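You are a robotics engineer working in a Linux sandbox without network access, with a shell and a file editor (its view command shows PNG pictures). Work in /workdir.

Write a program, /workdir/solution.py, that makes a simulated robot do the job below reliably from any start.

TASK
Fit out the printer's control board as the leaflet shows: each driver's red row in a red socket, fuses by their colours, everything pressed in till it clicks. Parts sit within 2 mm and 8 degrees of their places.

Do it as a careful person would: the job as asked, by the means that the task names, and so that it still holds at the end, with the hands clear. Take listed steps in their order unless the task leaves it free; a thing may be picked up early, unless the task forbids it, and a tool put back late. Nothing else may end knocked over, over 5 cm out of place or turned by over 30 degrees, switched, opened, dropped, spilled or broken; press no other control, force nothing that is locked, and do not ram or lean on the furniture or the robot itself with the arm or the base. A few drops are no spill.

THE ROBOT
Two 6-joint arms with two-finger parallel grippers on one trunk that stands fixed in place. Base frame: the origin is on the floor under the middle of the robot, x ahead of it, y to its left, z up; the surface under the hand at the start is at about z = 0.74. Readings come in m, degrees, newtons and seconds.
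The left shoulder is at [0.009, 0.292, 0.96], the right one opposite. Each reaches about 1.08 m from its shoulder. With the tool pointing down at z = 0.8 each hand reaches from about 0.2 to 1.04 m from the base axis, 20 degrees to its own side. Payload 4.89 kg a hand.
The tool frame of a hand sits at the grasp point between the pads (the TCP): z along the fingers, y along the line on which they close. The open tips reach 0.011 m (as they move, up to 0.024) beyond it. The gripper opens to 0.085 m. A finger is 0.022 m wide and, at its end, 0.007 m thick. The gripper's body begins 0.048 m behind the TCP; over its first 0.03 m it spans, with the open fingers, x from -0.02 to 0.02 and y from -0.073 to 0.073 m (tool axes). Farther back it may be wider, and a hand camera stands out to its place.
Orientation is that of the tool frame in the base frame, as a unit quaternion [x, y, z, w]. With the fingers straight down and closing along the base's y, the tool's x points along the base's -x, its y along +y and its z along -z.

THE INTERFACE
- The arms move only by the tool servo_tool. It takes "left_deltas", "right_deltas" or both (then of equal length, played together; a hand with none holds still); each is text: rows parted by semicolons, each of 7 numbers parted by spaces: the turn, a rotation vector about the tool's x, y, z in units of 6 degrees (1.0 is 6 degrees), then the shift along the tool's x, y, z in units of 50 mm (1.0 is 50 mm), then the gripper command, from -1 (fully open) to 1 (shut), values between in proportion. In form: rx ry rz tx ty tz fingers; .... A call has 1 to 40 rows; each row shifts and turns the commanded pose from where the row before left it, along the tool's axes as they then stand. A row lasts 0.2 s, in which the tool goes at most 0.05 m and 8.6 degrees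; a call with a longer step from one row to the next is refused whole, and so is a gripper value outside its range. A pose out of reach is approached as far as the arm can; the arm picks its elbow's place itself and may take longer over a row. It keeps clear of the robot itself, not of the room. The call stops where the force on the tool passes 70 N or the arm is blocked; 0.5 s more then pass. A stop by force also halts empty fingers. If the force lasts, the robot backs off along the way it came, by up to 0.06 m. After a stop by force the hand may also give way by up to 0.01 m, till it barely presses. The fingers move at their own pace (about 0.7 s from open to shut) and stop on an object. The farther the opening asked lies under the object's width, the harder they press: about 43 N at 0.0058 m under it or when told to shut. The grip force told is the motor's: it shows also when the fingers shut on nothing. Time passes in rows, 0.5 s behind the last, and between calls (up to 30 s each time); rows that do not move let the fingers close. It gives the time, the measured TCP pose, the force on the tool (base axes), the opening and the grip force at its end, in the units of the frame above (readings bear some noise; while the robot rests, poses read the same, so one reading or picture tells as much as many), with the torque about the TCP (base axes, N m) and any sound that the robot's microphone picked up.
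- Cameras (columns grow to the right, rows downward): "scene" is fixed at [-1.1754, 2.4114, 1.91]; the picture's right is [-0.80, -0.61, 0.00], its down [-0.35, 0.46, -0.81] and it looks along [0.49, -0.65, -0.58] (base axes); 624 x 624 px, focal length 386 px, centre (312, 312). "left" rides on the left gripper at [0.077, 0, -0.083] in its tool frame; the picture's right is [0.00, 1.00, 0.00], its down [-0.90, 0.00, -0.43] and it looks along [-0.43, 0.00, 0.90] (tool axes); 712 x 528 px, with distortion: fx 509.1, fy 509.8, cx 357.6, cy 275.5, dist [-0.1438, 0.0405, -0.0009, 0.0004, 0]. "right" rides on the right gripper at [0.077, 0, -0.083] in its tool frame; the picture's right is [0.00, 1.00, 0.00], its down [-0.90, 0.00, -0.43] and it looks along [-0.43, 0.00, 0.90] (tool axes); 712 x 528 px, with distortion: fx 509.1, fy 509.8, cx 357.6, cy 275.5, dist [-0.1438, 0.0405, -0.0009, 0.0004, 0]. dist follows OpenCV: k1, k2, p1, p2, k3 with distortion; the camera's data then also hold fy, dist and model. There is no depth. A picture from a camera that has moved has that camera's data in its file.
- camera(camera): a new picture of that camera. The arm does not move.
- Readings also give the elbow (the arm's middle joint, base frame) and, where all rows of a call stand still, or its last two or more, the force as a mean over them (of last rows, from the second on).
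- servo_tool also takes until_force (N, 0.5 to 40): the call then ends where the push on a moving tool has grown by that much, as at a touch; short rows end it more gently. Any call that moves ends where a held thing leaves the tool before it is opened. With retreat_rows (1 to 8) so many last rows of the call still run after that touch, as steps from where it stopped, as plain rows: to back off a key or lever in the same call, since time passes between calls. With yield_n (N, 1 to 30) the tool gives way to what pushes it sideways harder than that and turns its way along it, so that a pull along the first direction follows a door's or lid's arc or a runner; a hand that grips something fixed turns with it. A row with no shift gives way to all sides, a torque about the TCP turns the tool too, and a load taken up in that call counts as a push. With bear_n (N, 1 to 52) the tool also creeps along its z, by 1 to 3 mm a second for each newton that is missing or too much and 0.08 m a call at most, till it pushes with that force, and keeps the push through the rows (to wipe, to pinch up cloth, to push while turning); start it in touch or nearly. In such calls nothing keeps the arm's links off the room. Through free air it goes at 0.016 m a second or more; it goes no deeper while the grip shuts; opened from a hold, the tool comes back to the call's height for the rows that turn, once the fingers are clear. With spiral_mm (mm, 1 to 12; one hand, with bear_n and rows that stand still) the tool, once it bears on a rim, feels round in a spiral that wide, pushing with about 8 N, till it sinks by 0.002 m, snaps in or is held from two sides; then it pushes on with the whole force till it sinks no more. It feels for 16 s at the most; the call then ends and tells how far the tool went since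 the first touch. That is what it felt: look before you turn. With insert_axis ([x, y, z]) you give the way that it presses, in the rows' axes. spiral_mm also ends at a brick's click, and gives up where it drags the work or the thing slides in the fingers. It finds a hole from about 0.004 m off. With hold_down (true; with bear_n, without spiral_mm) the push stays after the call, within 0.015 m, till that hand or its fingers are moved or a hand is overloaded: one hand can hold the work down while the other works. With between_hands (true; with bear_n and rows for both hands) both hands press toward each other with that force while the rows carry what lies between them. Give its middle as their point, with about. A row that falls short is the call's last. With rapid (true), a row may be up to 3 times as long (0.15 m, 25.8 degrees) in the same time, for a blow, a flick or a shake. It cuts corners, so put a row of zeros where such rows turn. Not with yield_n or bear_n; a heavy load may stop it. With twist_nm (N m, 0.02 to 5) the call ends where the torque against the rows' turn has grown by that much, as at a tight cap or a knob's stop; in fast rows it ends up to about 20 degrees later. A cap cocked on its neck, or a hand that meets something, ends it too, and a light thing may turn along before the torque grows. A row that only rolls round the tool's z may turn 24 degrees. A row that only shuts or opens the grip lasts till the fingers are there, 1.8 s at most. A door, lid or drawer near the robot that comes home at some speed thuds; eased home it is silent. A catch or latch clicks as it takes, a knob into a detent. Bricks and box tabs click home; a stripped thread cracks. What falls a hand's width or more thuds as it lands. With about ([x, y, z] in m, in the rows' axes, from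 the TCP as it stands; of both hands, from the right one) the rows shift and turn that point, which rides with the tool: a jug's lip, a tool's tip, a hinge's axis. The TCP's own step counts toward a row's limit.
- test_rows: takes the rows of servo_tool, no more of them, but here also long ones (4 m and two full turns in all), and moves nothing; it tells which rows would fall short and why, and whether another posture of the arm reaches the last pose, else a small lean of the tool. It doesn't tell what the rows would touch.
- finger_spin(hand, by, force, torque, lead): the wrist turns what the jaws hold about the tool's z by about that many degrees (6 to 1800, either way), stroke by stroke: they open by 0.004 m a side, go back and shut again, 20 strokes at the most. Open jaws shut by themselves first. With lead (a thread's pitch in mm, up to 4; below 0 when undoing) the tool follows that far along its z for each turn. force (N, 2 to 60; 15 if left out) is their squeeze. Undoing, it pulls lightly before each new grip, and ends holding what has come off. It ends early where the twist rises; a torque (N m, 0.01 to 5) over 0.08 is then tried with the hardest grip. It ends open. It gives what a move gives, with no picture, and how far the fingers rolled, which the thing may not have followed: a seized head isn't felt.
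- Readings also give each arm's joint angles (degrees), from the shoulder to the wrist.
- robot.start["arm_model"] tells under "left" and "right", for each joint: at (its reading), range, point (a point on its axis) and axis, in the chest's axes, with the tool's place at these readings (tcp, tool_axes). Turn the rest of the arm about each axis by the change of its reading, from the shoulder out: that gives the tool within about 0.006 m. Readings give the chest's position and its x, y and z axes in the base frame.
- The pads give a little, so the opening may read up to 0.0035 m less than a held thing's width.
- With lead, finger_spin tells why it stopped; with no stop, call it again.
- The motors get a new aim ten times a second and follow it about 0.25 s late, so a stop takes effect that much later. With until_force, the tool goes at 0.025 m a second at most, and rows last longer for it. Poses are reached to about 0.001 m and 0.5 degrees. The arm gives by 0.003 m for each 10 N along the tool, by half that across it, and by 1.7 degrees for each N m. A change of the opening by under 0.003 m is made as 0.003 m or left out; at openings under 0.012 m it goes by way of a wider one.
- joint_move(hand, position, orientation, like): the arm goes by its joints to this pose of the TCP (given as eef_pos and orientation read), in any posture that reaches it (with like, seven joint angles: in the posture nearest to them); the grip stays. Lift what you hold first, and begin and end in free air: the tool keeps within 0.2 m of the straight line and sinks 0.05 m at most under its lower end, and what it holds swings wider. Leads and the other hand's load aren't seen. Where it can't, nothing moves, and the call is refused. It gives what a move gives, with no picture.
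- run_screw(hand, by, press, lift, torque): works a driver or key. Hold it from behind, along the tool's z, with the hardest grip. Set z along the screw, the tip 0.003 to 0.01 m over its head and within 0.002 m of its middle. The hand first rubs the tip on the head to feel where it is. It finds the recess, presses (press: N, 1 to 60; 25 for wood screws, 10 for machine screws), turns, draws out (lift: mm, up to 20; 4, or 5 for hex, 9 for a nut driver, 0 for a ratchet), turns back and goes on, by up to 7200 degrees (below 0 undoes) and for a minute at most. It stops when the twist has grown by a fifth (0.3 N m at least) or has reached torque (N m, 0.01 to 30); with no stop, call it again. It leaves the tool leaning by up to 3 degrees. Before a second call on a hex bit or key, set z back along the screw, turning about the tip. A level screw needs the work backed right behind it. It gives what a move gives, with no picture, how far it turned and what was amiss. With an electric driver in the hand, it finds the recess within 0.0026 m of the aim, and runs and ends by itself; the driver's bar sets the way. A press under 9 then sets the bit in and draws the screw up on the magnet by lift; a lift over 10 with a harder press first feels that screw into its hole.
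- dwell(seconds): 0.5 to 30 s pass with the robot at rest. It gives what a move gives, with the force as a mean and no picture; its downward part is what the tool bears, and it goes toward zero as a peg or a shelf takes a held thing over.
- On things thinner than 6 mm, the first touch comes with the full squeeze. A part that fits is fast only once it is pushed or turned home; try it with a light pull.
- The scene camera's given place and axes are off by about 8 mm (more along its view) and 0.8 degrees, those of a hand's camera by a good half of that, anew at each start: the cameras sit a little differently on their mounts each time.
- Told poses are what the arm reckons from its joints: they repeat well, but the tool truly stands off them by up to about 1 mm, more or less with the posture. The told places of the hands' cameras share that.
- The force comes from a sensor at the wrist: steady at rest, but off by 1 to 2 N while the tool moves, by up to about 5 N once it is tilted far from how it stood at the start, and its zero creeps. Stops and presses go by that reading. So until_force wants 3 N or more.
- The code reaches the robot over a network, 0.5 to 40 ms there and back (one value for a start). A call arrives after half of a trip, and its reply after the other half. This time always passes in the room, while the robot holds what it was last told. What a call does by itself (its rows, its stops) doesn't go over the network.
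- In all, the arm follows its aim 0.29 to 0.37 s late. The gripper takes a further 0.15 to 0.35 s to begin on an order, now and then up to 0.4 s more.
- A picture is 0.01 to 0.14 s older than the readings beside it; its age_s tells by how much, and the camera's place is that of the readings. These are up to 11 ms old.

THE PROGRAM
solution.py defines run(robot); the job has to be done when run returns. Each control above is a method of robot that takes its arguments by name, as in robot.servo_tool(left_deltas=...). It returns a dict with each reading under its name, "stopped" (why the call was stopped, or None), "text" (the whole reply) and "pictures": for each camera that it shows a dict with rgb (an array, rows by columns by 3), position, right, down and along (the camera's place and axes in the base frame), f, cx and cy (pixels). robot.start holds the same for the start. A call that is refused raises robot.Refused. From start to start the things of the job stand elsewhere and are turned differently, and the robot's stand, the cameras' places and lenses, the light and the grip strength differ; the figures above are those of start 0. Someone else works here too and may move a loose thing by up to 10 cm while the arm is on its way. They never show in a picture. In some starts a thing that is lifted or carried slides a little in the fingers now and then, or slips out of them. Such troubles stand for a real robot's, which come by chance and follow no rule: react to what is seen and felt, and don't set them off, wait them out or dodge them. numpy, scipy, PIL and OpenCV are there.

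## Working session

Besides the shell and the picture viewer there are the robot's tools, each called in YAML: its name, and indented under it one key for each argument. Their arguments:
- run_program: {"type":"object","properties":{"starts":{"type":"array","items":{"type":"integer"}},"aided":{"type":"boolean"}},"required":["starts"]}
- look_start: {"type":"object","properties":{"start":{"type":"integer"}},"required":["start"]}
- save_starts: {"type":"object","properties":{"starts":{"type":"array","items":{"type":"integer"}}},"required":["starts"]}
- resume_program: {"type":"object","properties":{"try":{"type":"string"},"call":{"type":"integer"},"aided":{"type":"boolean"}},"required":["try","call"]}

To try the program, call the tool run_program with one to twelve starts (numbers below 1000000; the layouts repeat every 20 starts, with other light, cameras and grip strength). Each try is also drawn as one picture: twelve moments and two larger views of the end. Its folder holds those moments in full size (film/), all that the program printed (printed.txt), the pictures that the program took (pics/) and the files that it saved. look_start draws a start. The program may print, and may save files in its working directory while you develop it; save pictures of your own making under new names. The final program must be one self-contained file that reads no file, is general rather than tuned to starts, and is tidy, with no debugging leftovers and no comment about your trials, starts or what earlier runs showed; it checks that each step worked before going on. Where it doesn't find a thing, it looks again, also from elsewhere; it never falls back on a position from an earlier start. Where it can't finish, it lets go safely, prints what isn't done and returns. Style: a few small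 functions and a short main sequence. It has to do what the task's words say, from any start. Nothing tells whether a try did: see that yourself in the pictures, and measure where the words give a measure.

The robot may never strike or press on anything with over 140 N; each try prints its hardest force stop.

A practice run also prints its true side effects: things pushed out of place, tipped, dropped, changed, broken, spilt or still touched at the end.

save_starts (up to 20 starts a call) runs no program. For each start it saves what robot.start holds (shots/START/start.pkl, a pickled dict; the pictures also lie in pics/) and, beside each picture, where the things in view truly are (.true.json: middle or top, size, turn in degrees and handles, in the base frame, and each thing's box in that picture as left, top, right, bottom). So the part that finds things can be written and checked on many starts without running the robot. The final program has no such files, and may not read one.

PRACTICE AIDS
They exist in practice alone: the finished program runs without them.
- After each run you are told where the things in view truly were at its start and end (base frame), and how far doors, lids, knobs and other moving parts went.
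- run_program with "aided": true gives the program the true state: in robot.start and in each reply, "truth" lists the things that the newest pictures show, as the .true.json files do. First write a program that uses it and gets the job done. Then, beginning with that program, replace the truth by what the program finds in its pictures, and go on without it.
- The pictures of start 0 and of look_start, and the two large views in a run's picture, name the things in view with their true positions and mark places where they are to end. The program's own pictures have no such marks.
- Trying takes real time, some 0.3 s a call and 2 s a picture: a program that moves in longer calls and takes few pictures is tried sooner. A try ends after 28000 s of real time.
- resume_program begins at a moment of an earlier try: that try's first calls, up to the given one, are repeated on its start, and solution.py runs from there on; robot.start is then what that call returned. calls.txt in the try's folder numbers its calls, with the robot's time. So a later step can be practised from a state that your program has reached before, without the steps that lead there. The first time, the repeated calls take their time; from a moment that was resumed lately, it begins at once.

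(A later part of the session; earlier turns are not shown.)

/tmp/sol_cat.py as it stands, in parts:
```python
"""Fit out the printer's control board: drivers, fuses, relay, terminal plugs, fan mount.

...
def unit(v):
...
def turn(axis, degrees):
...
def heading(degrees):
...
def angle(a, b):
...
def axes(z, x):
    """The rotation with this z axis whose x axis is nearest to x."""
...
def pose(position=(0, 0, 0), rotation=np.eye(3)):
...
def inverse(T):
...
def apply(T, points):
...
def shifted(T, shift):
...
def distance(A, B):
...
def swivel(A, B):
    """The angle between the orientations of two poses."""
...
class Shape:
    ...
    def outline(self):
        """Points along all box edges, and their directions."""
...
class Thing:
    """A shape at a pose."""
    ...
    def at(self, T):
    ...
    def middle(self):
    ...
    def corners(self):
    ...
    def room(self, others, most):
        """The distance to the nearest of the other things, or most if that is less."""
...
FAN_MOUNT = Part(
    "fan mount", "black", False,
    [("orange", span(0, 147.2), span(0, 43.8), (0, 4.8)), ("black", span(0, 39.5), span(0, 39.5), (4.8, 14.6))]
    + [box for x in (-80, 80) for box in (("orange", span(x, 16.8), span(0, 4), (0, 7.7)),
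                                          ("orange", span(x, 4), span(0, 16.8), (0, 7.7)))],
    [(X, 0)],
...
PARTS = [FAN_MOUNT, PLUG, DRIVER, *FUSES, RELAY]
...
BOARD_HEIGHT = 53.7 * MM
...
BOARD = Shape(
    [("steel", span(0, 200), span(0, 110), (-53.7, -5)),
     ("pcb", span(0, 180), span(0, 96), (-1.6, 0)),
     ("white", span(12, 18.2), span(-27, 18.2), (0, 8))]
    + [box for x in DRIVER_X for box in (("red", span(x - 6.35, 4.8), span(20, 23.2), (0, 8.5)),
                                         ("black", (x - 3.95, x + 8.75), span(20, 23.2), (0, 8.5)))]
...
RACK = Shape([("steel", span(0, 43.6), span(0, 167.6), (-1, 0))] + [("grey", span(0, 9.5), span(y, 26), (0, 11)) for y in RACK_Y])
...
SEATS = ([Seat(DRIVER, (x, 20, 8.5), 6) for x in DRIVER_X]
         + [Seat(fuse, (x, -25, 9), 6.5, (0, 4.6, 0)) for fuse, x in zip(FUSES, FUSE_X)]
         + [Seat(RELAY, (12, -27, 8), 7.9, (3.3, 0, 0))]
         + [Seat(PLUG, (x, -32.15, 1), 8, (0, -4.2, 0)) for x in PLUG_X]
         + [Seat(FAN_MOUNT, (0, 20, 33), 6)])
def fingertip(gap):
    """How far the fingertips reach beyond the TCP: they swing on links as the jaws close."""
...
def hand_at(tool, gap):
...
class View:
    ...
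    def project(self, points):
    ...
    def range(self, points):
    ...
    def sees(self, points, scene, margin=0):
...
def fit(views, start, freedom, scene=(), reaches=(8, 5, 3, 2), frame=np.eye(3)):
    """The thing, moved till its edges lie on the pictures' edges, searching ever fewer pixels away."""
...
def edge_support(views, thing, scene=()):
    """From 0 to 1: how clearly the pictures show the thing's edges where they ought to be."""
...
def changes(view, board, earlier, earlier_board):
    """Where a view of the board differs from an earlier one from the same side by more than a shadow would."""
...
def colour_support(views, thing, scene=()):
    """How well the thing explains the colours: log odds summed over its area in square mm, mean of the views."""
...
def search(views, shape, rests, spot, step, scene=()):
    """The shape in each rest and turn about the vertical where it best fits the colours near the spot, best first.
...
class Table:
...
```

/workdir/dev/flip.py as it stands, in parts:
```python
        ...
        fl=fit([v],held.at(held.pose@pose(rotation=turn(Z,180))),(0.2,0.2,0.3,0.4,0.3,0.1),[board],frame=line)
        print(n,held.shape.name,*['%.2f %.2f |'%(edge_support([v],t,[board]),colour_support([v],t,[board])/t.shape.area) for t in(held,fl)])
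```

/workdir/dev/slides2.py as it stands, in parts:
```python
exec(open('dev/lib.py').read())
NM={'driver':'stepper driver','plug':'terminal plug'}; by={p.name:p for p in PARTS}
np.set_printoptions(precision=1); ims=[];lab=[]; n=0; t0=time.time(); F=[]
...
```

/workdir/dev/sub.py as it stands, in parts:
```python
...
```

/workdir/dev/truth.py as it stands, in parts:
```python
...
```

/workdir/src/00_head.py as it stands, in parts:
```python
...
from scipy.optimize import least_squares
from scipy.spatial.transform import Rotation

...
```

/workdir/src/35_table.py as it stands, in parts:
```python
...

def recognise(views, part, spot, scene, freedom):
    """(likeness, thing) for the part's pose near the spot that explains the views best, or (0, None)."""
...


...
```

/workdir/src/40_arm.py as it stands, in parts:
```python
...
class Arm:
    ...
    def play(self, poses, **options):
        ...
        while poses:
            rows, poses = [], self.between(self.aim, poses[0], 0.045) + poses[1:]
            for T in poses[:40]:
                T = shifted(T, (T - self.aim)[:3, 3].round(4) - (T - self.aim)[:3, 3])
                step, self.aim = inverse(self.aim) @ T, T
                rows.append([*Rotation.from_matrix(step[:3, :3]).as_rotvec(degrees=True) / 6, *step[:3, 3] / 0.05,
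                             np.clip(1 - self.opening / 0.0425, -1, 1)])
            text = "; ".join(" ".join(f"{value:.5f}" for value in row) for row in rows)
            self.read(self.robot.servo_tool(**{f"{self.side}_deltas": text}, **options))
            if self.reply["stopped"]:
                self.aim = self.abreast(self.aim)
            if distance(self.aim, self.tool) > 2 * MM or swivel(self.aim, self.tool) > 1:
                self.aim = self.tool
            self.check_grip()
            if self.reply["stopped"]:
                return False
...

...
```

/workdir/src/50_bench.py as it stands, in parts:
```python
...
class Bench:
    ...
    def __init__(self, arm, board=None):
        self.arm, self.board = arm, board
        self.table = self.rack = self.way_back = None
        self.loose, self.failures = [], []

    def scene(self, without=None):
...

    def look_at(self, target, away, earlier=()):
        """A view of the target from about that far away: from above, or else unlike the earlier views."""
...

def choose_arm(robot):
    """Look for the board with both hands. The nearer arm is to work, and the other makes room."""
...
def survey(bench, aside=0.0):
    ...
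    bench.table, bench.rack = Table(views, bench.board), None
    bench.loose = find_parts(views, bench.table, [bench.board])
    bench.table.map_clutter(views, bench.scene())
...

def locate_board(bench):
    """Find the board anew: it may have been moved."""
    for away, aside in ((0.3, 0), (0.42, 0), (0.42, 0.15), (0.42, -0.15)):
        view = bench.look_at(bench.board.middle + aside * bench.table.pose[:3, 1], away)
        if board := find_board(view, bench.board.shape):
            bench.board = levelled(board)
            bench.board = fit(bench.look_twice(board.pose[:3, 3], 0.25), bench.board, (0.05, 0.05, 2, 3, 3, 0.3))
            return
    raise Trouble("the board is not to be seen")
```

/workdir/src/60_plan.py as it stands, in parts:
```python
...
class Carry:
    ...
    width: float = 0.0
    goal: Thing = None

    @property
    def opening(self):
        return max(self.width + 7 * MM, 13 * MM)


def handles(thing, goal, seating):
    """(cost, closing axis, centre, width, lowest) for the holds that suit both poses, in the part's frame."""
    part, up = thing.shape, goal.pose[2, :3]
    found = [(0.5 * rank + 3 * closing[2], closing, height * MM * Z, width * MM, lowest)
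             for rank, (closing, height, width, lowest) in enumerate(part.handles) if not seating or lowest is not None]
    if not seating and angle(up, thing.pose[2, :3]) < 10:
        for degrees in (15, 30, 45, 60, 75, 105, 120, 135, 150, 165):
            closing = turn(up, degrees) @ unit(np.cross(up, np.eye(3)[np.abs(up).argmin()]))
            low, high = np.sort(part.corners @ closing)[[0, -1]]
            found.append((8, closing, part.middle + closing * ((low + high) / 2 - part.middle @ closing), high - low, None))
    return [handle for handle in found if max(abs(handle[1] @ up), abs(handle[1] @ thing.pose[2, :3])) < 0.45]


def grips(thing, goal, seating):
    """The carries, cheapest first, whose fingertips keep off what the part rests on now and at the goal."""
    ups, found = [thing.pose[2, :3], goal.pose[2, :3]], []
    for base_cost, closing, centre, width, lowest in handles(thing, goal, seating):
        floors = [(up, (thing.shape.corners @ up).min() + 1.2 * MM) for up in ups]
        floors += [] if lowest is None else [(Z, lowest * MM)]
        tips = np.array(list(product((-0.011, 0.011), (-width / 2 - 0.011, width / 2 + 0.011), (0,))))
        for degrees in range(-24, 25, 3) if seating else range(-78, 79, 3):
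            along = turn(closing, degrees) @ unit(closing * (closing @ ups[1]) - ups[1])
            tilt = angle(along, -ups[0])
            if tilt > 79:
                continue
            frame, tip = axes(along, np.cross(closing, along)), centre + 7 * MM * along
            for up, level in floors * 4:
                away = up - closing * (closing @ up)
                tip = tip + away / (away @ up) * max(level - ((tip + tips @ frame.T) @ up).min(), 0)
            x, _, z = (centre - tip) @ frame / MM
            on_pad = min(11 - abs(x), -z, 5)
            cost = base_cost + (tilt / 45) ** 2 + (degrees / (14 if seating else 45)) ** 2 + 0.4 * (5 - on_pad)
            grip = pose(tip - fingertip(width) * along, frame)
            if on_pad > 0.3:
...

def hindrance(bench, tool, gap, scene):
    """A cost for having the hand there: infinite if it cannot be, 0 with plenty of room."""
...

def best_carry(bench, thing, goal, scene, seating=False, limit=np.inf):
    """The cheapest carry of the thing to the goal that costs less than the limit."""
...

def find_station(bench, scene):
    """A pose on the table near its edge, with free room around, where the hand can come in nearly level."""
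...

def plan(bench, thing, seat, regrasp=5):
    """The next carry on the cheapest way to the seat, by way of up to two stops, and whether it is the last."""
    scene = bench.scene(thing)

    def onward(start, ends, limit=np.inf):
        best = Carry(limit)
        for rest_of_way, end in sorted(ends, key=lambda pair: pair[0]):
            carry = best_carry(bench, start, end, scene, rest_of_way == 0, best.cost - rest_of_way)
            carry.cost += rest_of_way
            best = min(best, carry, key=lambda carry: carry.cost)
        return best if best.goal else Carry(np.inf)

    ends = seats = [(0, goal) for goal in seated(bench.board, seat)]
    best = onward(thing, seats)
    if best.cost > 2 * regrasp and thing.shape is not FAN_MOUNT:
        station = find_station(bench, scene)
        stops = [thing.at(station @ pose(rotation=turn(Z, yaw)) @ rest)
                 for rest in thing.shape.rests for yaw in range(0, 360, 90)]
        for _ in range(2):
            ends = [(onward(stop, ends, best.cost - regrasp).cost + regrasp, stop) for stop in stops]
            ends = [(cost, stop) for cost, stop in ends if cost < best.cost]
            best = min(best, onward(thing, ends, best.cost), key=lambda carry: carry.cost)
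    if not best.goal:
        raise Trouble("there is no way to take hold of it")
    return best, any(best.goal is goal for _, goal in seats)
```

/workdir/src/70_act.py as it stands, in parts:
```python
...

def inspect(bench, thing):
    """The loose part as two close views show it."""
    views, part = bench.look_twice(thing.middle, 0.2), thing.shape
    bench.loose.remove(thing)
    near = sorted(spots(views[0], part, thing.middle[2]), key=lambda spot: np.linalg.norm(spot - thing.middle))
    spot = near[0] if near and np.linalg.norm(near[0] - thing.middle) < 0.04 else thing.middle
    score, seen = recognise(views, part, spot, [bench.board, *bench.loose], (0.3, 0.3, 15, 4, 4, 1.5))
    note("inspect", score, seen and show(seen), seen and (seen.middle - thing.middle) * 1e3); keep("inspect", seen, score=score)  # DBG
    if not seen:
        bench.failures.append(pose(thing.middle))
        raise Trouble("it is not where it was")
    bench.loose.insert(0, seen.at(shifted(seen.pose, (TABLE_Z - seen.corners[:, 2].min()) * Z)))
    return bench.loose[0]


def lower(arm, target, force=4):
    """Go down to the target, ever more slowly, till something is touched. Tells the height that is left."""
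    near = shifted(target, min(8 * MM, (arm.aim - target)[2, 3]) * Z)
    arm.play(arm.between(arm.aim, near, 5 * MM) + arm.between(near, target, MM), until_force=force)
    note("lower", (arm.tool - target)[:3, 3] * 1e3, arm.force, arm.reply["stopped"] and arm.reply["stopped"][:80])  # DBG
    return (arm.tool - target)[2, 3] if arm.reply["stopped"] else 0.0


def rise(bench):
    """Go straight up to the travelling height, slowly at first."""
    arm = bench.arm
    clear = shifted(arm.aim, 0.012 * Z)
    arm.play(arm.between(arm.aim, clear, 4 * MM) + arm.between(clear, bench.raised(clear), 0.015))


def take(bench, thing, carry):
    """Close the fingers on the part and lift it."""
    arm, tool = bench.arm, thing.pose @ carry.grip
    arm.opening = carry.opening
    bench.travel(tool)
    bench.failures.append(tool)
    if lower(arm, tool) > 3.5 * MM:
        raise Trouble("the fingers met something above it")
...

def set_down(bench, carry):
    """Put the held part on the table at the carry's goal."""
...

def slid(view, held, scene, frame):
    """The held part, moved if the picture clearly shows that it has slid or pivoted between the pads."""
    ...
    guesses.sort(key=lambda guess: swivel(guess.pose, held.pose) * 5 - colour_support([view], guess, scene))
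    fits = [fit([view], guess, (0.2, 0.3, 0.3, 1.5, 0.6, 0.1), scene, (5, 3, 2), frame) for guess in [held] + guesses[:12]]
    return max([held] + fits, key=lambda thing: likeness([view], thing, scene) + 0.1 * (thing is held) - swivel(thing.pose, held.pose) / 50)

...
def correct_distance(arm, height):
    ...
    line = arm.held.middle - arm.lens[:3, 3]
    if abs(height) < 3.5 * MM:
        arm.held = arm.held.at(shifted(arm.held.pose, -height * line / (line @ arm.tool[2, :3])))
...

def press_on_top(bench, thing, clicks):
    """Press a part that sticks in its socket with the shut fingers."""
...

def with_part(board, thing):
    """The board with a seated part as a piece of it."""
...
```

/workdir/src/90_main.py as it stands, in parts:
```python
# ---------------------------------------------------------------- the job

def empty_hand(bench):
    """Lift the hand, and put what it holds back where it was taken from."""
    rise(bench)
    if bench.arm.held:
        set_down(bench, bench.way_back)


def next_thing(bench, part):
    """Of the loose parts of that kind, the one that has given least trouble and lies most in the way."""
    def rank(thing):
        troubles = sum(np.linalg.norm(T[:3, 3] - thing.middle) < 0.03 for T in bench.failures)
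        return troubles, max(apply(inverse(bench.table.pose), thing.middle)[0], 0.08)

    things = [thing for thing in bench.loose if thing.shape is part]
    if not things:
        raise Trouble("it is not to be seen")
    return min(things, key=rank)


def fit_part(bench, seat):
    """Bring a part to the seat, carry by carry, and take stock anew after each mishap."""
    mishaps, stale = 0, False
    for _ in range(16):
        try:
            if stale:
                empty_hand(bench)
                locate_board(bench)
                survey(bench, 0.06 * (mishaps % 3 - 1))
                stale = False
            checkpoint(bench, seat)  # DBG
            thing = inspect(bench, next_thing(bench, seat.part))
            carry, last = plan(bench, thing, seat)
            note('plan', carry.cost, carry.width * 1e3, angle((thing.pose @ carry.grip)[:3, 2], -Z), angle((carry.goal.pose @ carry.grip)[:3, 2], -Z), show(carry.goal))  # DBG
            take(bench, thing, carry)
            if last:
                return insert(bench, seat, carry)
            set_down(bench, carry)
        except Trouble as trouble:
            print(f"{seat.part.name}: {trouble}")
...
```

```bash
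cd /workdir; cat > /tmp/ed.py <<'E'
exec(open('dev/sub.py').read())
f='35_table.py'
swap(f,'def recognise(',None,'''def settle(views, guesses, freedom, scene, reaches=(8, 5, 3, 2)):
    """(likeness, thing) for the guess that fits the views best, or (0, None) if none fits."""
    things = [fit(views, guess, freedom, scene, reaches) for guess in guesses]
    found = [(likeness(views, thing, scene), thing) for thing in things if edge_support(views, thing, scene) > 0.42]
    return max(found, key=lambda pair: pair[0], default=(0, None))


def resting(view, part, spot, scene):
    """Likely poses for a part that rests on the table near the spot."""
    rests = [shifted(rest, TABLE_Z * Z) for rest in part.rests]
    guesses = distinct(search([view], part, rests, spot, 4 if part is FAN_MOUNT else 15, scene), 8)
    return [guess for guess in guesses if colour_support([view], guess, scene) > 0.3 * part.area]


def askew(views, part, spot, scene):
    """(likeness, thing) for a part that lies near the spot at any height and in any attitude."""
    large = part is FAN_MOUNT
    ups = [up for up in product(range(-2, 3), repeat=3) if max(np.abs(up)) == 2 and (up[2] == 2 or not large)]
    rests = [pose(spot - R @ part.middle, R) for R in (axes(up, np.array([0.3, 0.5, 0.8])).T for up in ups)]
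    guesses = distinct(search(views, part, rests, spot, 4 if large else 15, scene), 12)
    return settle(views, guesses, (10, 10, 10, 3, 3, 3), scene, (16, 12) * large + (8, 5, 3, 2))


def apart(point, things):
    return all(thing.clearance(point[None], 1) > 4 * MM for thing in things)


def find_parts(views, table, scene):
    """The loose parts that the pictures show, and others that they only hint at, likeliest first."""
    found, hints, things = [], [], []
    for part, view in product(PARTS, views):
        for spot in spots(view, part, TABLE_Z + 7 * MM):
            if table.holds(spot) and view.sees(spot[None], scene, 12)[0] and apart(spot, [t for score, t in found if score > 1]):
                guesses = resting(view, part, spot, scene)
                found.append(settle([view], guesses, (1, 1, 10, 2, 2, 0.5), scene, (5, 3, 2)))
                hints += [(likeness([view], guess, scene), guess) for guess in guesses[:1]]
    for candidates in (found, hints):
        count = len(things)
        for score, thing in sorted(candidates, key=lambda pair: -pair[0]):
            if thing and apart(thing.middle, things):
                things.append(thing)
                note("part" if candidates is found else "hint", score, show(thing))  # DBG
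    return things[:count], things[count:]


''')
f='40_arm.py'
sub(f,'''            rows, poses = [], self.between(self.aim, poses[0], 0.045) + poses[1:]
            for T in poses[:40]:
                T = shifted(T, (T - self.aim)[:3, 3].round(4) - (T - self.aim)[:3, 3])
                step, self.aim = inverse(self.aim) @ T, T
''','''            rows, aim, poses = [], self.aim, self.between(self.aim, poses[0], 0.045) + poses[1:]
            for T in poses[:40]:
                T = shifted(T, (T - aim)[:3, 3].round(4) - (T - aim)[:3, 3])
                step, aim = inverse(aim) @ T, T
''')
sub(f,'''            self.read(self.robot.servo_tool(**{f"{self.side}_deltas": text}, **options))
            if self.reply["stopped"]:
                self.aim = self.abreast(self.aim)
''','''            try:
                self.read(self.robot.servo_tool(**{f"{self.side}_deltas": text}, **options))
            except self.robot.Refused as refusal:
                raise Trouble(f"a move was refused: {refusal}")
            if "leant" in self.reply["text"]: print("LEANT", [l for l in self.reply["text"].splitlines() if "leant" in l])  # DBG
            self.aim = self.abreast(aim) if self.reply["stopped"] else aim
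''')
f='50_bench.py'
sub(f,'''        self.table = self.rack = self.way_back = None
        self.loose, self.failures = [], []
''','''        self.table = self.rack = self.way_back = self.watched = None
        self.loose, self.hints, self.failures = [], [], []
''')
swap(f,'    def look_at(','def choose_arm','''    def look_at(self, target, away, earlier=(), lengthwise=np.zeros(3)):
        """A view of the target from about that far away: from above, or else unlike the earlier views."""
        arm, options = self.arm, []
        for yaw, pitch in product(range(0, 360, 15), range(-20, 51, 10)):
            R = turn(Z, yaw) @ turn(Y, pitch) @ DOWN
            line = R @ arm.lens[:3, :3] @ unit([0, -0.1, 1])
            T = pose(target - away * line - R @ arm.lens[:3, 3], R)
            T = shifted(T, line * distance(T, self.raised(T)) / line[2])
            news = [2 * min(angle(line, target - view.camera[:3, 3]), 35) + 0.4 * min(swivel(T, view.tool), 90)
                    for view in earlier]
            crosswise = 30 * abs(heading(yaw) @ lengthwise)
            options.append((angle(line, -Z) + 0.15 * swivel(T, arm.aim) + crosswise - min(news, default=0), T))
        return self.look_from(target, options)

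    def look_beside(self, target, sides):
        """A view from beside the last one. The hand does not turn between them, so the arm errs alike."""
        camera = self.arm.aim @ self.arm.lens
        steps = np.linalg.norm(target - camera[:3, 3]) * np.array([*sides, 0.3 * Y, -0.3 * Y]) @ camera[:3, :3].T
        return self.look_from(target, [(rank, shifted(self.arm.aim, step)) for rank, step in enumerate(steps)])

    def look_twice(self, target, away):
        return [self.look_at(target, away), self.look_beside(target, (0.45 * X, -0.45 * X))]

    def look_around(self, target, away, count):  # DBG
        views = []  # DBG
        while len(views) < count:  # DBG
            views.append(self.look_at(target, away, views))  # DBG
        return views  # DBG


''')
sub(f,'''    bench.loose = find_parts(views, bench.table, [bench.board])''','''    bench.loose, bench.hints = find_parts(views, bench.table, [bench.board])''')
swap(f,'def locate_board',None,'''def locate_board(bench):
    """Find the board anew: it may have been moved."""
    for away, aside in ((0.3, 0), (0.42, 0), (0.42, 0.15), (0.42, -0.15)):
        view = bench.look_at(bench.board.middle + aside * bench.table.pose[:3, 1], away)
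        if board := find_board(view, bench.board.shape):
            bench.board = board
            return refit_board(bench, bench.look_twice(board.pose[:3, 3], 0.25))
    raise Trouble("the board is not to be seen")


def refit_board(bench, views):
    board = fit(views, levelled(bench.board), (0.05, 0.05, 2, 3, 3, 0.3))
    note("refit", (board.middle - bench.board.middle) * 1e3, edge_support(views, board))  # DBG
    if edge_support(views, board) < 0.35:
        raise Trouble("the board is not where it was")
    bench.board = board


def watch_board(bench):
    """Keep pictures of the board as it is now, to tell later what has fallen on it."""
    centre = bench.board.pose[:3, 3]
    views = [bench.look_at(centre, 0.23, lengthwise=bench.board.pose[:3, 0]), bench.look_beside(centre, [0.33 * X])]
    views.append(bench.look_beside(centre, [-0.62 * X, -0.33 * X]))
    refit_board(bench, views)
    bench.watched = bench.board, views
    keep("watch", bench.board, ns=[v.n for v in views])  # DBG


def find_strays(bench, part):
    """Add the parts of that kind that have come to lie on the board since it was last watched."""
    earlier_board, earlier = bench.watched
    views = [bench.look_from(bench.board.pose[:3, 3], [(0, view.tool)]) for view in earlier]
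    refit_board(bench, views)
    board = bench.board
    for view, then in zip(views, earlier):
        view.changed = changes(view, board, then, earlier_board)
    keep("strays", board, ns=[v.n for v in views], earlier=[v.n for v in earlier])  # DBG
    for spot in spots(views[0], part, board.pose[2, 3] + 0.012):
        if board.clearance(spot[None] - 0.02 * Z, 1) < part.radius / 2:
            score, thing = askew(views, part, spot, [board])
            note("stray", spot * 1e3, score, thing and show(thing))  # DBG
            if thing and apart(thing.middle, bench.loose):
                bench.loose.insert(0, thing)


''')
f='60_plan.py'
swap(f,'    goal: Thing = None','def hindrance','''    goal: Thing = None
    play: float = 7 * MM

    @property
    def opening(self):
        return max(self.width + self.play, 13 * MM)


def both_ways(carry):
    return [replace(carry, grip=carry.grip @ pose(rotation=turn(Z, roll))) for roll in (0, 180)]


def approach(tool):
    """The steepest way up along the pads."""
    return unit(Z - tool[:3, 1] * tool[2, 1])


def grips(thing, goal, seating):
    """The carries by the part's handles whose fingertips keep off what it rests on now and at the goal."""
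    ups, found = [thing.pose[2, :3], goal.pose[2, :3]], []
    for rank, (closing, height, width, lowest) in enumerate(thing.shape.handles):
        if seating and lowest is None or np.abs(ups @ closing).max() > 0.45:
            continue
        centre, width = height * MM * Z, width * MM
        floors = [(up, (thing.shape.corners @ up).min() + 1.2 * MM) for up in ups] + ([(Z, lowest * MM)] if lowest else [])
        tips = np.array(list(product((-0.011, 0.011), (-width / 2 - 0.011, width / 2 + 0.011), (0,))))
        for degrees in range(-24, 25, 3) if seating else range(-78, 79, 3):
            along = turn(closing, degrees) @ unit(closing * (closing @ ups[1]) - ups[1])
            tilt = angle(along, -ups[0])
            if tilt > 79:
                continue
            frame, tip = axes(along, np.cross(closing, along)), centre + 7 * MM * along
            for up, level in floors * 4:
                away = up - closing * (closing @ up)
                tip = tip + away / (away @ up) * max(level - ((tip + tips @ frame.T) @ up).min(), 0)
            x, _, z = (centre - tip) @ frame / MM
            on_pad = min(11 - abs(x), -z, 5)
            cost = 0.5 * rank + 3 * closing[2] + (tilt / 45) ** 2 + (degrees / (14 if seating else 45)) ** 2 + 0.4 * (5 - on_pad)
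            if on_pad > 0.3:
                found += both_ways(Carry(cost, pose(tip - fingertip(width) * along, frame), width, goal))
    return found


def pinches(thing, goal):
    """The carries that get a part out of a tight place by whatever of it the pads can squeeze squarely."""
    part, up, found = thing.shape, thing.pose[2, :3], []
    closings = [*np.eye(3)[np.abs(up) < 0.65], *(heading(yaw) @ thing.pose[:3, :3] for yaw in range(0, 180, 15))]
    for closing, lean, aside, depth in product(closings, range(-40, 41, 20), (0, -7, 7), (7, 3, -1, -5)):
        along = turn(closing, lean) @ unit(closing * (closing @ up) - up)
        frame = axes(along, np.cross(closing, along))
        tip = part.middle + frame @ (aside, 0, depth) * MM
        points = (np.r_[part.corners, part.outline[0]] - tip) @ frame / MM
        bite = np.minimum(11 - np.abs(points[:, 0]), -points[:, 2])
        across = points[bite > 0, 1]
        low, high = across.min(initial=0), across.max(initial=0)
        touched = [points[(bite > 1.5) & (np.abs(points[:, 1] - side) < 0.4)][:, ::2] for side in (low, high)]
        if all(map(len, touched)) and (skew := cdist(*touched).min() / (high - low)) < 0.4:
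            cost = (lean / 30) ** 2 + 0.1 * abs(aside) + 0.3 * (7 - depth) + 10 * skew + 15 * (1 - np.abs(closing).max())
            grip = pose(tip + frame[:, 1] * (low + high) / 2 * MM - fingertip((high - low) * MM) * along, frame)
            for play, more in ((7, 0), (3.5, 2)):
                found += both_ways(Carry(cost + more, grip, (high - low) * MM, goal, play * MM))
    return found


''')
swap(f,'def best_carry','def find_station','''def best_carry(bench, thing, carries, scene, limit):
    """The cheapest of the carries, with what hinders it at both ends, if that costs less than the limit."""
    best = Carry(limit)
    for carry in sorted(carries, key=lambda carry: carry.cost):
        for end in (thing, carry.goal):
            tool = end.pose @ carry.grip
            if carry.cost < best.cost:
                carry.cost += hindrance(bench, tool, carry.opening, scene)
            hands = (hand_at(shifted(tool, back * MM * approach(tool)), carry.opening) for back in (0, 5, 10, 20))
            if carry.cost < best.cost and any(hand.room([end, *scene], MM) < 0.7 * MM for hand in hands):
                carry.cost = np.inf
        best = min(best, carry, key=lambda carry: carry.cost)
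    return best if best.goal else Carry(np.inf)


''')
swap(f,'def plan(',None,'''def plan(bench, thing, seat, regrasp=5):
    """The next carry on the cheapest way to the seat, by way of up to two stops, and whether it is the last."""
    scene = bench.scene(thing)

    def onward(start, ends, best, ways=grips):
        for rest_of_way, end in sorted(ends, key=lambda pair: pair[0]):
            if rest_of_way < best.cost:
                carry = best_carry(bench, start, ways(start, end, rest_of_way == 0), scene, best.cost - rest_of_way)
                best = min(best, replace(carry, cost=carry.cost + rest_of_way), key=lambda carry: carry.cost)
        return best

    ends = seats = [(0, goal) for goal in seated(bench.board, seat)]
    best = onward(thing, seats, Carry(np.inf))
    if best.cost > 2 * regrasp and thing.shape is not FAN_MOUNT:
        station = find_station(bench, scene)
        stops = [thing.at(station @ pose(rotation=turn(Z, yaw)) @ rest)
                 for rest in thing.shape.rests for yaw in range(0, 360, 90)]
        for _ in range(2):
            ends = [(onward(stop, ends, Carry(best.cost - regrasp)), stop) for stop in stops]
            ends = [(carry.cost + regrasp, stop) for carry, stop in ends if carry.goal]
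            best = onward(thing, ends, best)
        foot = np.r_[thing.middle[:2], thing.corners[:, 2].min() - MM]
        anyhow = thing.at(shifted(thing.pose, station[:3, 3] - foot))
        if np.linalg.norm(anyhow.middle - thing.middle) > 0.03:
            best = onward(thing, [(4 * regrasp, anyhow)], best, lambda start, end, _: pinches(start, end))
    if not best.goal:
        raise Trouble("there is no way to take hold of it")
    return best, any(best.goal is goal for _, goal in seats)


''')
sub('00_head.py','from scipy.spatial.transform','from scipy.spatial.distance import cdist\nfrom scipy.spatial.transform')
f='70_act.py'
swap(f,'def inspect(','def rise','''def inspect(bench, thing):
    """The loose part as two close views show it, or None."""
    views, part = bench.look_twice(thing.middle, 0.2), thing.shape
    bench.loose = [other for other in bench.loose if other is not thing]
    scene = [bench.board, *bench.loose]
    if thing.middle[2] > TABLE_Z + BOARD_HEIGHT:
        score, seen = settle(views, [thing], (5, 5, 5, 2, 2, 2), scene)
    else:
        near = [spot for spot in spots(views[0], part, thing.middle[2]) if np.linalg.norm(spot - thing.middle) < 0.04]
        spot = min(near, key=lambda spot: np.linalg.norm(spot - thing.middle), default=thing.middle)
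        score, seen = settle(views, resting(views[0], part, spot, scene), (0.3, 0.3, 15, 4, 4, 1.5), scene, (5, 3, 2))
        seen = seen and seen.at(shifted(seen.pose, (TABLE_Z - seen.corners[:, 2].min()) * Z))
        if near and score < 0.75:
            note("poor", score, seen and show(seen))  # DBG
            score, seen = max((score + 0.1, seen), askew(views, part, spot, scene), key=lambda pair: pair[0])
    note("inspect", score, seen and show(seen), seen and (seen.middle - thing.middle) * 1e3); keep("inspect", seen, score=score)  # DBG
    if seen:
        bench.loose.insert(0, seen)
    else:
        bench.failures.append(pose(thing.middle))
    return seen


def lower(arm, target, force=4, way=Z):
    """Go down to the target, at last slowly and along that way, till something is touched. Tells the height that is left."""
    far, near = (shifted(target, min(gap * MM, (arm.aim - target)[2, 3]) * way) for gap in (20, 8))
    arm.play(arm.between(arm.aim, far, 5 * MM) + arm.between(far, near, 5 * MM) + arm.between(near, target, MM), until_force=force)
    note("lower", (arm.tool - target)[:3, 3] * 1e3, arm.force, arm.reply["stopped"] and arm.reply["stopped"][:80])  # DBG
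    return (arm.tool - target)[2, 3] if arm.reply["stopped"] else 0.0


''')
sub(f,'''    bench.travel(tool)
    bench.failures.append(tool)
    if lower(arm, tool) > 3.5 * MM:''','''    bench.travel(shifted(tool, 0.02 * approach(tool)))
    bench.failures.append(tool)
    if lower(arm, tool, way=approach(tool)) > 3.5 * MM:''')
swap(f,'def set_down','def slid','''def set_down(bench, carry, leeway=12 * MM):
    """Put the held part down at the carry's goal, if it gets within the leeway of it."""
    tool = carry.goal.pose @ inverse(bench.arm.held.pose)
    bench.travel(tool)
    if lower(bench.arm, shifted(tool, -3 * MM * Z)) > leeway:
        raise Trouble("something is in the way on the table")
    let_go(bench, carry.opening)
    bench.loose.insert(0, carry.goal)


''')
sub(f,'''    fits = [fit([view], guess, (0.2, 0.3, 0.3, 1.5, 0.6, 0.1), scene, (5, 3, 2), frame) for guess in [held] + guesses[:12]]
''','''    guesses = [held.at(shifted(held.pose, side * MM * frame[:, 1])) for side in (-1, 0, 1)] + guesses[:12]
    fits = [fit([view], guess, (0.2, 0.3, 0.3, 1.5, 0.6, 0.1), scene, (5, 3, 2), frame) for guess in guesses]
''')
sub(f,'if abs(height) < 3.5 * MM:','if abs(height) < 4.5 * MM:')
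swap(f,'def press_on_top','def with_part','''def press_on_top(bench, thing):
    """Press a part that sticks in its socket with the shut fingers. Tells whether it clicked."""
    arm, top = bench.arm, apply(thing.pose, thing.shape.high[:, 2].max() * Z)
    frames = [turn(Z, yaw) @ turn(Y, -lean) @ DOWN for lean in (0, 8, 16, 24) for yaw in range(0, 360, 15)]
    tool = min((pose(top - fingertip(0) * frame[:, 2], frame) for frame in frames),
               key=lambda tool: angle(tool[:3, 2], -Z) + hindrance(bench, shifted(tool, 2 * MM * Z), 0, [bench.board]))
    arm.jaws(0)
    bench.travel(tool)
    bench.failures.append(tool)
    lower(arm, shifted(tool, -3 * MM * Z))
    clicked = press(arm, arm.clicks)
    rise(bench)
    return clicked


def insert(bench, seat, carry):
    """Lead the held part into its seat, press it and let go. Tells whether it clicked."""
    arm, home, clicks = bench.arm, inverse(bench.board.pose) @ carry.goal.pose, bench.arm.clicks

    def over(height, aside=(0, 0, 0)):
        shift = bench.board.pose[:3, :3] @ (aside + (seat.depth + height) * Z) * MM
        return shifted(bench.board.pose @ home, shift) @ inverse(arm.held.pose)

    def height():
        return (arm.tool - over(0))[2, 3]

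    def state(tag):  # DBG
        d = inverse(bench.board.pose @ home) @ arm.tool @ arm.held.pose  # DBG
        tr = [t for t in arm.reply.get('truth', []) if np.linalg.norm(np.array(t['centre']) - apply(bench.board.pose @ home, seat.part.middle)) < 0.015 and 'unit' not in t['name']]  # DBG
        note(tag, (d[:3, 3] * 1e3 - seat.depth * Z) * (np.sign(home[0, 0]), np.sign(home[0, 0]), 1), Rotation.from_matrix(d[:3, :3]).as_rotvec(degrees=True), arm.force, round(arm.gap * 1e3, 1), arm.reply.get('heard'), [(t['centre'], t['yaw'], t['tilt']) for t in tr])  # DBG
    bench.travel(over(0))
    sight(bench, carry)
    lower(arm, over(9))
    if seat.rim:
        sight(bench, carry)
        feel(arm, over(3.5, seat.rim), 0.9 * MM)
        state("rim")  # DBG
        correct_distance(arm, height())
        arm.move(over(9), 4 * MM)
    for aside in (0 * X, 0 * X, X, -X, Y, -Y):
        sight(bench, carry)
        feel(arm, over(3.5, aside), 0.45 * MM)
        state("touch")  # DBG
        arm.bear(6 if seat.rim else 14)
        state("bear")  # DBG
        if arm.clicks == clicks and height() > (0.8 if seat.rim else -3) * MM:
            correct_distance(arm, height())
        elif press(arm, clicks):
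            break
        else:
            sight(bench, carry)
            if height() < -3 * MM:
                break
        arm.move(over(9), 4 * MM)
    else:
        raise Trouble("it does not go in")
    state("pressed")  # DBG
    bench.loose.insert(0, arm.held.at(arm.tool @ arm.held.pose))
    let_go(bench, carry.opening)
    return arm.clicks > clicks


''')
open('/workdir/src/90_main.py','w').write('''# ---------------------------------------------------------------- the job

def empty_hand(bench):
    """Lift the hand, and put what it holds back where it was taken from."""
    rise(bench)
    if bench.arm.held:
        set_down(bench, bench.way_back, np.inf)


def take_stock(bench, part, mishaps):
    """Look everything over again, each time from a little elsewhere."""
    empty_hand(bench)
    locate_board(bench)
    survey(bench, 0.06 * (mishaps % 3 - 1))
    if bench.watched and np.abs(bench.watched[0].corners - bench.board.corners).max() < 0.015:
        find_strays(bench, part)
    else:
        bench.watched = None


def troubles(bench, thing):
    return sum(np.linalg.norm(T[:3, 3] - thing.middle) < 0.04 for T in bench.failures)


def next_thing(bench, part):
    """A loose part of that kind, closely inspected: one on the board first, else an easy one that lies in the way."""
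    def rank(thing):
        depth, _, height = apply(inverse(bench.table.pose), thing.middle)
        return height < BOARD_HEIGHT, troubles(bench, thing), max(depth, 0.08)

    things = sorted((thing for thing in bench.loose if thing.shape is part), key=rank)[:1]
    if all(troubles(bench, thing) for thing in things):
        things += [hint for hint in bench.hints if hint.shape is part and not troubles(bench, hint)][:4]
    for thing in things:
        if seen := inspect(bench, thing):
            return seen
    raise Trouble("it is not to be seen")


def nearest_way(bench, seat, thing):
    return min(seated(bench.board, seat), key=lambda goal: swivel(goal.pose, thing.pose))


def advance(bench, seat):
    """Take a part one step nearer to the seat. Tells whether it has clicked home."""
    thing = next_thing(bench, seat.part)
    offset = inverse(nearest_way(bench, seat, thing).pose) @ thing.pose
    if np.hypot(*offset[:2, 3]) < 1.8 * MM and offset[2, 3] < (seat.depth - 1) * MM and swivel(offset, pose()) < 10:
        if troubles(bench, thing) < 2:
            return press_on_top(bench, thing)
        if offset[2, 3] < 0.7 * MM:
            return True
    carry, last = plan(bench, thing, seat)
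    note('plan', carry.cost, carry.width * 1e3, angle((thing.pose @ carry.grip)[:3, 2], -Z), angle((carry.goal.pose @ carry.grip)[:3, 2], -Z), show(carry.goal))  # DBG
    take(bench, thing, carry)
    if last:
        return insert(bench, seat, carry)
    set_down(bench, carry)
    return False


def fit_part(bench, seat):
    """Bring a part to the seat, step by step, and take stock anew after each mishap."""
    mishaps, stale, bench.watched, bench.failures = 0, False, None, []
    for _ in range(24):
        try:
            if stale:
                take_stock(bench, seat.part, mishaps)
                stale = False
            checkpoint(bench, seat)  # DBG
            if not bench.watched:
                watch_board(bench)
            if advance(bench, seat):
                bench.board = with_part(bench.board, nearest_way(bench, seat, bench.loose.pop(0)))
                return
        except Trouble as trouble:
            print(f"{seat.part.name}: {trouble}")
            mishaps, stale = mishaps + 1, True
            if mishaps > 5:
                break
    empty_hand(bench)
    raise Trouble(f"the {seat.part.name} could not be fitted")


def fit_all(bench, seats):
    for seat in seats:
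        try:
            fit_part(bench, seat)
        except Trouble as trouble:
            print("Not done:", trouble)
    bench.look_around(bench.board.pose[:3, 3], 0.27, 2)  # DBG
    print("Finished.")


def run(robot):
    bench = choose_arm(robot)
    find_table(bench)
    calibrate(bench)
    survey(bench)
    fit_all(bench, SEATS)
''')
E
python3 /tmp/ed.py; cat dev/plantest.py; cat dev/scenes.py | head -30; grep -n 'recognise' -l dev/*.py src/*.py
```

```text
exec(open('dev/lib.py').read()); exec(open('dev/fake.py').read())
def load(n,S):
    bp,rp,loose,tv=S; by={p.name:p for p in PARTS}
    b=Bench(fake_arm(n),Thing(BOARD,bp)); b.rack=Thing(RACK,rp); b.loose=[Thing(by[k],T) for k,T in loose]
    b.table=Table.__new__(Table); vars(b.table).update(tv); return b
def simulate(b,verbose=True):
    res=[]
    for seat in SEATS:
        c=[t for t in b.loose if t.shape is seat.part]
        if not c: continue
        th=c[0]; line=f"{seat.part.name:11} {th.middle[:2].round(2)}"; t=time.time()
        for k in range(5):
            try: carry,last=plan(b,th,seat)
            except Trouble as e: line+=f" FAIL {e}"; b.loose.remove(th); res.append(None); break
            A,B=th.pose@carry.grip,carry.goal.pose@carry.grip
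            line+=f" | c{carry.cost:.1f} w{carry.width*1e3:.0f} {angle(A[:3,2],-Z):.0f}>{angle(B[:3,2],-Z):.0f}"
            b.loose.remove(th)
            if last:
                local=apply(inverse(b.board.pose)@carry.goal.pose,np.stack([seat.part.low,seat.part.high],1))/MM
                b.board=Thing(Shape(b.board.shape.boxes+[(box[0],*r.T) for box,r in zip(seat.part.boxes,local)]),b.board.pose); res.append(k+1); break
            th=carry.goal; b.loose.append(th); line+=" @%.0f,%.0f"%tuple(apply(inverse(b.table.pose),th.middle)[:2]*1e3)
        if verbose or not res[-1]: print(line,f"{time.time()-t:.1f}s")
    return res
if __name__=='__main__':
    ALL=pickle.load(open('dev/scenes.pkl','rb'))
    for n in map(int,sys.argv[1:]): print(n); simulate(load(n,ALL[n])); sys.stdout.flush()
# scenes from logged surveys -> /tmp/scenes.pkl
exec(open('dev/lib.py').read()); exec(open('dev/fake.py').read())
S={}
names=['016_start0','020_start2','020_start5','020_start7','020_start9']+[d.split('/')[-1] for d in sorted(glob.glob('runs/02[23]_*'))]
for name in names:
    R=Run(name); sc=[n for n in R.log['notes'] if n[1]=='scene'][0]; n=sc[0]
    views=[R.view(k) for k in R.ns if k<=n][-6:]; th=R.things('scene',n); board,rack,loose=th[0],th[1],th[2:]
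    if name[:3] in('022','023'):
        by={p.name:p for p in PARTS}
        for nt in R.log['notes']:
            if nt[1]=='inspect' and nt[2] and nt[3]['score']>0.8:
                nm,b,T=nt[2][0]; t=Thing(by[nm],T); h=t.corners[:,2].min()-TABLE_Z
                if h<0 or rack.clearance(t.middle[None],1)>t.shape.radius: t=t.at(shifted(T,-h*Z))
                k=min(range(len(loose)),key=lambda k:np.linalg.norm(loose[k].middle-t.middle)+(loose[k].shape is not t.shape)); loose[k]=t
    T=Table(views,board); T.map_clutter(views,[board,rack]+loose); print(name,round(T.yaw,1),T.ends,len(loose),flush=True)
    S[R.start]=(board.pose,rack.pose,[(t.shape.name,t.pose) for t in loose],vars(T))
pickle.dump(S,open('/tmp/scenes.pkl','wb'))
dev/askew.py
dev/recog.py
```

```bash
cd /workdir; cat > /tmp/ed.py <<'E'
exec(open('dev/sub.py').read())
sub('70_act.py','''    bench.failures.append(tool)
    lower(arm, shifted(tool, -3 * MM * Z))''','''    bench.failures.append(pose(thing.middle))
    lower(arm, shifted(tool, -3 * MM * Z))''')
sub('90_main.py','thing.middle) < 0.04 for T','thing.middle) < 0.03 for T')
sub('60_plan.py','if all(map(len, touched)) and (skew','if high - low > 4 and all(map(len, touched)) and (skew')
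E
python3 /tmp/ed.py; grep -h '] plan' runs/02[045]_*/notes.txt | awk '{k=$7; if($8=="fuse")k="fuse"; print k,$3}' | python3 -c "
import sys,collections,numpy as np
D=collections.defaultdict(list)
for l in sys.stdin:
    k,v=l.split(); D[k].append(float(v))
for k,v in D.items(): print(k,len(v),np.percentile(v,[50,75,90,95,100]).round(1))"
cat > dev/scenes.py <<'E'
# scenes from logged surveys with the present code -> dev/scenes.pkl
exec(open('dev/lib.py').read())
S={}; by={p.name:p for p in PARTS}
for name in sys.argv[2:]:
    R=Run(name); n=[n for n in R.log['notes'] if n[1]=='scene'][0][0]
    views=[R.view(k) for k in R.ns if k<=n][-6:]; board=R.things('scene',n)[0]
    T=Table(views,board); loose,hints=find_parts(views,T,[board]); T.map_clutter(views,[board]+loose); rack=find_rack(views,T,[board]+loose)
    for nt in R.log['notes'] if name[:3] in('022','023') else ():
        if nt[1]=='inspect' and nt[2] and nt[3]['score']>0.8:
            t=Thing(by[nt[2][0][0]],nt[2][0][2]); t=t.at(shifted(t.pose,(TABLE_Z-t.corners[:,2].min())*Z))
            k=min(range(len(loose)),key=lambda k:np.linalg.norm(loose[k].middle-t.middle)+(loose[k].shape is not t.shape))
            if loose[k].shape is t.shape: loose[k]=t
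    print(name,len(loose),'rack',rack is not None,'hints',[h.shape.name for h in hints],flush=True)
    S[R.start%20]=(board.pose,rack and rack.pose,[(t.shape.name,t.pose) for t in loose],vars(T))
pickle.dump(S,open(sys.argv[1],'wb'))
E
export OMP_NUM_THREADS=1 OPENBLAS_NUM_THREADS=1
python3 dev/scenes.py /tmp/s1.pkl 016_start0 020_start2 020_start5 020_start7 020_start9 022_start21 022_start23 022_start24 022_start26 022_start28 > /tmp/o1 2>&1 &
python3 dev/scenes.py /tmp/s2.pkl 022_start30 022_start31 022_start32 022_start33 022_start34 023_start35 023_start36 023_start37 023_start38 023_start39 > /tmp/o2 2>&1; wait; cat /tmp/o1 /tmp/o2 | cut -c1-200; python3 -c "
import pickle
S={**pickle.load(open('/tmp/s1.pkl','rb')),**pickle.load(open('/tmp/s2.pkl','rb'))}; pickle.dump(S,open('dev/scenes.pkl','wb')); print(sorted(S))"; cat dev/fake.py
```

```text
driver 146 [11.2 11.3 17.3 22.5 29.3]
fuse 26 [11.6 11.7 11.8 15.4 19.7]
relay 9 [8.7 8.7 9.  9.4 9.7]
plug 23 [ 9.   9.3  9.6  9.6 10.9]
fan 4 [0.7 0.7 0.7 0.7 0.7]
016_start0 13 rack True hints ['relay']
020_start2 13 rack True hints ['relay', 'driver', 'yellow fuse']
020_start5 12 rack True hints ['relay', 'driver', 'yellow fuse', 'relay']
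020_start7 12 rack True hints ['relay', 'red fuse', 'driver']
020_start9 12 rack True hints ['relay', 'driver', 'yellow fuse', 'yellow fuse', 'yellow fuse', 'relay', 'yellow fuse']
022_start21 13 rack True hints ['relay', 'plug', 'fan mount', 'driver', 'plug', 'fan mount']
022_start23 12 rack True hints ['relay', 'driver', 'fan mount', 'relay', 'relay']
022_start24 12 rack True hints ['relay', 'driver', 'fan mount', 'fan mount', 'plug', 'plug']
022_start26 13 rack True hints ['relay', 'relay', 'fan mount', 'relay']
022_start28 12 rack True hints ['relay', 'fan mount', 'driver', 'relay', 'fan mount']
022_start30 13 rack True hints ['relay', 'yellow fuse']
022_start31 12 rack True hints ['relay', 'driver', 'relay']
022_start32 13 rack True hints ['relay', 'yellow fuse', 'yellow fuse', 'yellow fuse']
022_start33 14 rack True hints ['relay', 'yellow fuse', 'relay', 'relay', 'relay', 'fan mount']
022_start34 13 rack True hints ['relay', 'fan mount', 'relay']
023_start35 12 rack True hints ['relay', 'driver', 'fan mount', 'yellow fuse', 'relay']
023_start36 12 rack True hints ['relay', 'driver', 'yellow fuse', 'yellow fuse']
023_start37 12 rack True hints ['relay', 'driver', 'relay', 'yellow fuse', 'relay', 'yellow fuse', 'yellow fuse', 'yellow fuse', 'yellow fuse', 'yellow fuse', 'relay']
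023_start38 13 rack True hints ['relay', 'relay', 'red fuse']
023_start39 13 rack True hints ['yellow fuse', 'yellow fuse', 'fan mount', 'driver']
[0, 1, 2, 3, 4, 5, 6, 7, 8, 9, 10, 11, 12, 13, 14, 15, 16, 17, 18, 19]
class FakeRobot:
    def __init__(s,n): s.start=pickle.load(open(f'/workdir/shots/{n%20}/start.pkl','rb'))
def fake_arm(n,side=None):
    arm=Arm(FakeRobot(n),side or ('left' if n%20 in(5,14) else 'right'))
    def play(poses,**k):
        arm.aim=arm.tool=poses[-1]; arm.rows+=len(poses); arm.path+=poses; return True
    arm.play=play; arm.rows=0; arm.path=[]
    class V: pass
    def look():
        v=V(); v.tool=arm.tool; v.camera=arm.tool@arm.lens; return v
    arm.look=look
    return arm
def true_board(n):
    b=[t for t in truth(n) if t['name']=='control unit'][0]
    return Thing(BOARD,pose([*b['centre'][:2],TABLE_Z+BOARD_HEIGHT],turn(Z,b['yaw'])))
```

```bash
cd /workdir; cat > /tmp/t.py <<'E'
exec(open('dev/lib.py').read())
NM={'driver':'stepper driver','plug':'terminal plug'}; by={p.name:p for p in PARTS}
S=pickle.load(open('dev/scenes.pkl','rb')); ims=[];lab=[]; lows=[]
for name in '016_start0 020_start2 020_start5 020_start7 020_start9 022_start21 022_start23 022_start24 022_start26 022_start28 022_start30 022_start31 022_start32 022_start33 022_start34 023_start35 023_start36 023_start37 023_start38 023_start39'.split():
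    R=Run(name); n=[n for n in R.log['notes'] if n[1]=='scene'][0][0]; views=[R.view(k) for k in R.ns if k<=n][-6:]
    bp,rp,loose,tv=S[R.start%20]; board=Thing(BOARD,bp); tr=truth(R.start%20)
    for k,T in loose:
        t=Thing(by[k],T); d=min([np.linalg.norm(np.array(o['centre'])-t.middle) for o in tr if o['name']==NM.get(k,k)])
        v=max(views,key=lambda v:likeness([v],t,[board])); sc=likeness([v],t,[board]); es=edge_support([v],t,[board])
        if d>0.012:
            o=min(tr,key=lambda o:np.linalg.norm(np.array(o['centre'])-t.middle))
            print(R.start,k,'%.2f %.2f'%(sc,es),'near',o['name'],'rack %.0f'%(Thing(RACK,rp).clearance(t.middle[None],1)*1e3)); ims.append(overlay(v,[t],z=2,c=v.project(t.middle),r=50)); lab.append(f'{R.start} {k}')
        else: lows.append((round(float(sc),2),round(float(es),2),k,R.start))
print(sorted(lows)[:10]); print([l for l in sorted(lows) if l[2]=='relay'][:6])
sheet(ims,7,'v/a.png',lab)
E
python3 /tmp/t.py
```

```text
0 driver 0.62 0.50 near blue fuse rack 58
2 blue fuse 0.63 0.45 near stepper driver rack 377Traceback (most recent call last):
  File "/tmp/t.py", line 8, in <module>
    t=Thing(by[k],T); d=min([np.linalg.norm(np.array(o['centre'])-t.middle) for o in tr if o['name']==NM.get(k,k)])
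                        ~~~^^^^^^^^^^^^^^^^^^^^^^^^^^^^^^^^^^^^^^^^^^^^^^^^^^^^^^^^^^^^^^^^^^^^^^^^^^^^^^^^^^^^^^^^
ValueError: min() iterable argument is empty
```

```bash
cd /workdir; sed -i "s/tr=truth(R.start%20)/tr=[o for c in R.calls[:n] for o in c[2].get('truth',[])] or truth(R.start%20)/; s/if o\['name'\]==NM.get(k,k)\])/if o['name']==NM.get(k,k)],default=1)/" /tmp/t.py; python3 /tmp/t.py
```

```text
0 driver 0.62 0.50 near blue fuse rack 58
2 blue fuse 0.63 0.45 near stepper driver rack 377
21 yellow fuse 0.62 0.51 near stepper driver rack 322
26 driver 0.73 0.49 near blue fuse rack 71
30 driver 0.60 0.47 near blue fuse rack 75
32 driver 0.64 0.52 near blue fuse rack 70
33 driver 0.63 0.51 near blue fuse rack 123
33 relay 0.47 0.42 near control unit rack 56
34 driver 0.66 0.48 near blue fuse rack 105
38 driver 0.70 0.51 near blue fuse rack 10
39 relay 0.82 0.44 near red tape gun rack 526
[(0.5, 0.15, 'fan mount', 24), (0.55, 0.35, 'driver', 35), (0.57, 0.26, 'driver', 26), (0.57, 0.37, 'driver', 26), (0.57, 0.4, 'driver', 24), (0.59, 0.36, 'driver', 24), (0.6, 0.28, 'red fuse', 24), (0.61, 0.33, 'driver', 23), (0.61, 0.34, 'driver', 26), (0.64, 0.33, 'yellow fuse', 35)]
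[(0.64, 0.57, 'relay', 36), (0.74, 0.2, 'relay', 26), (0.77, 0.4, 'relay', 35), (0.81, 0.48, 'relay', 34), (0.94, 0.39, 'relay', 30), (0.96, 0.62, 'relay', 23)]
```

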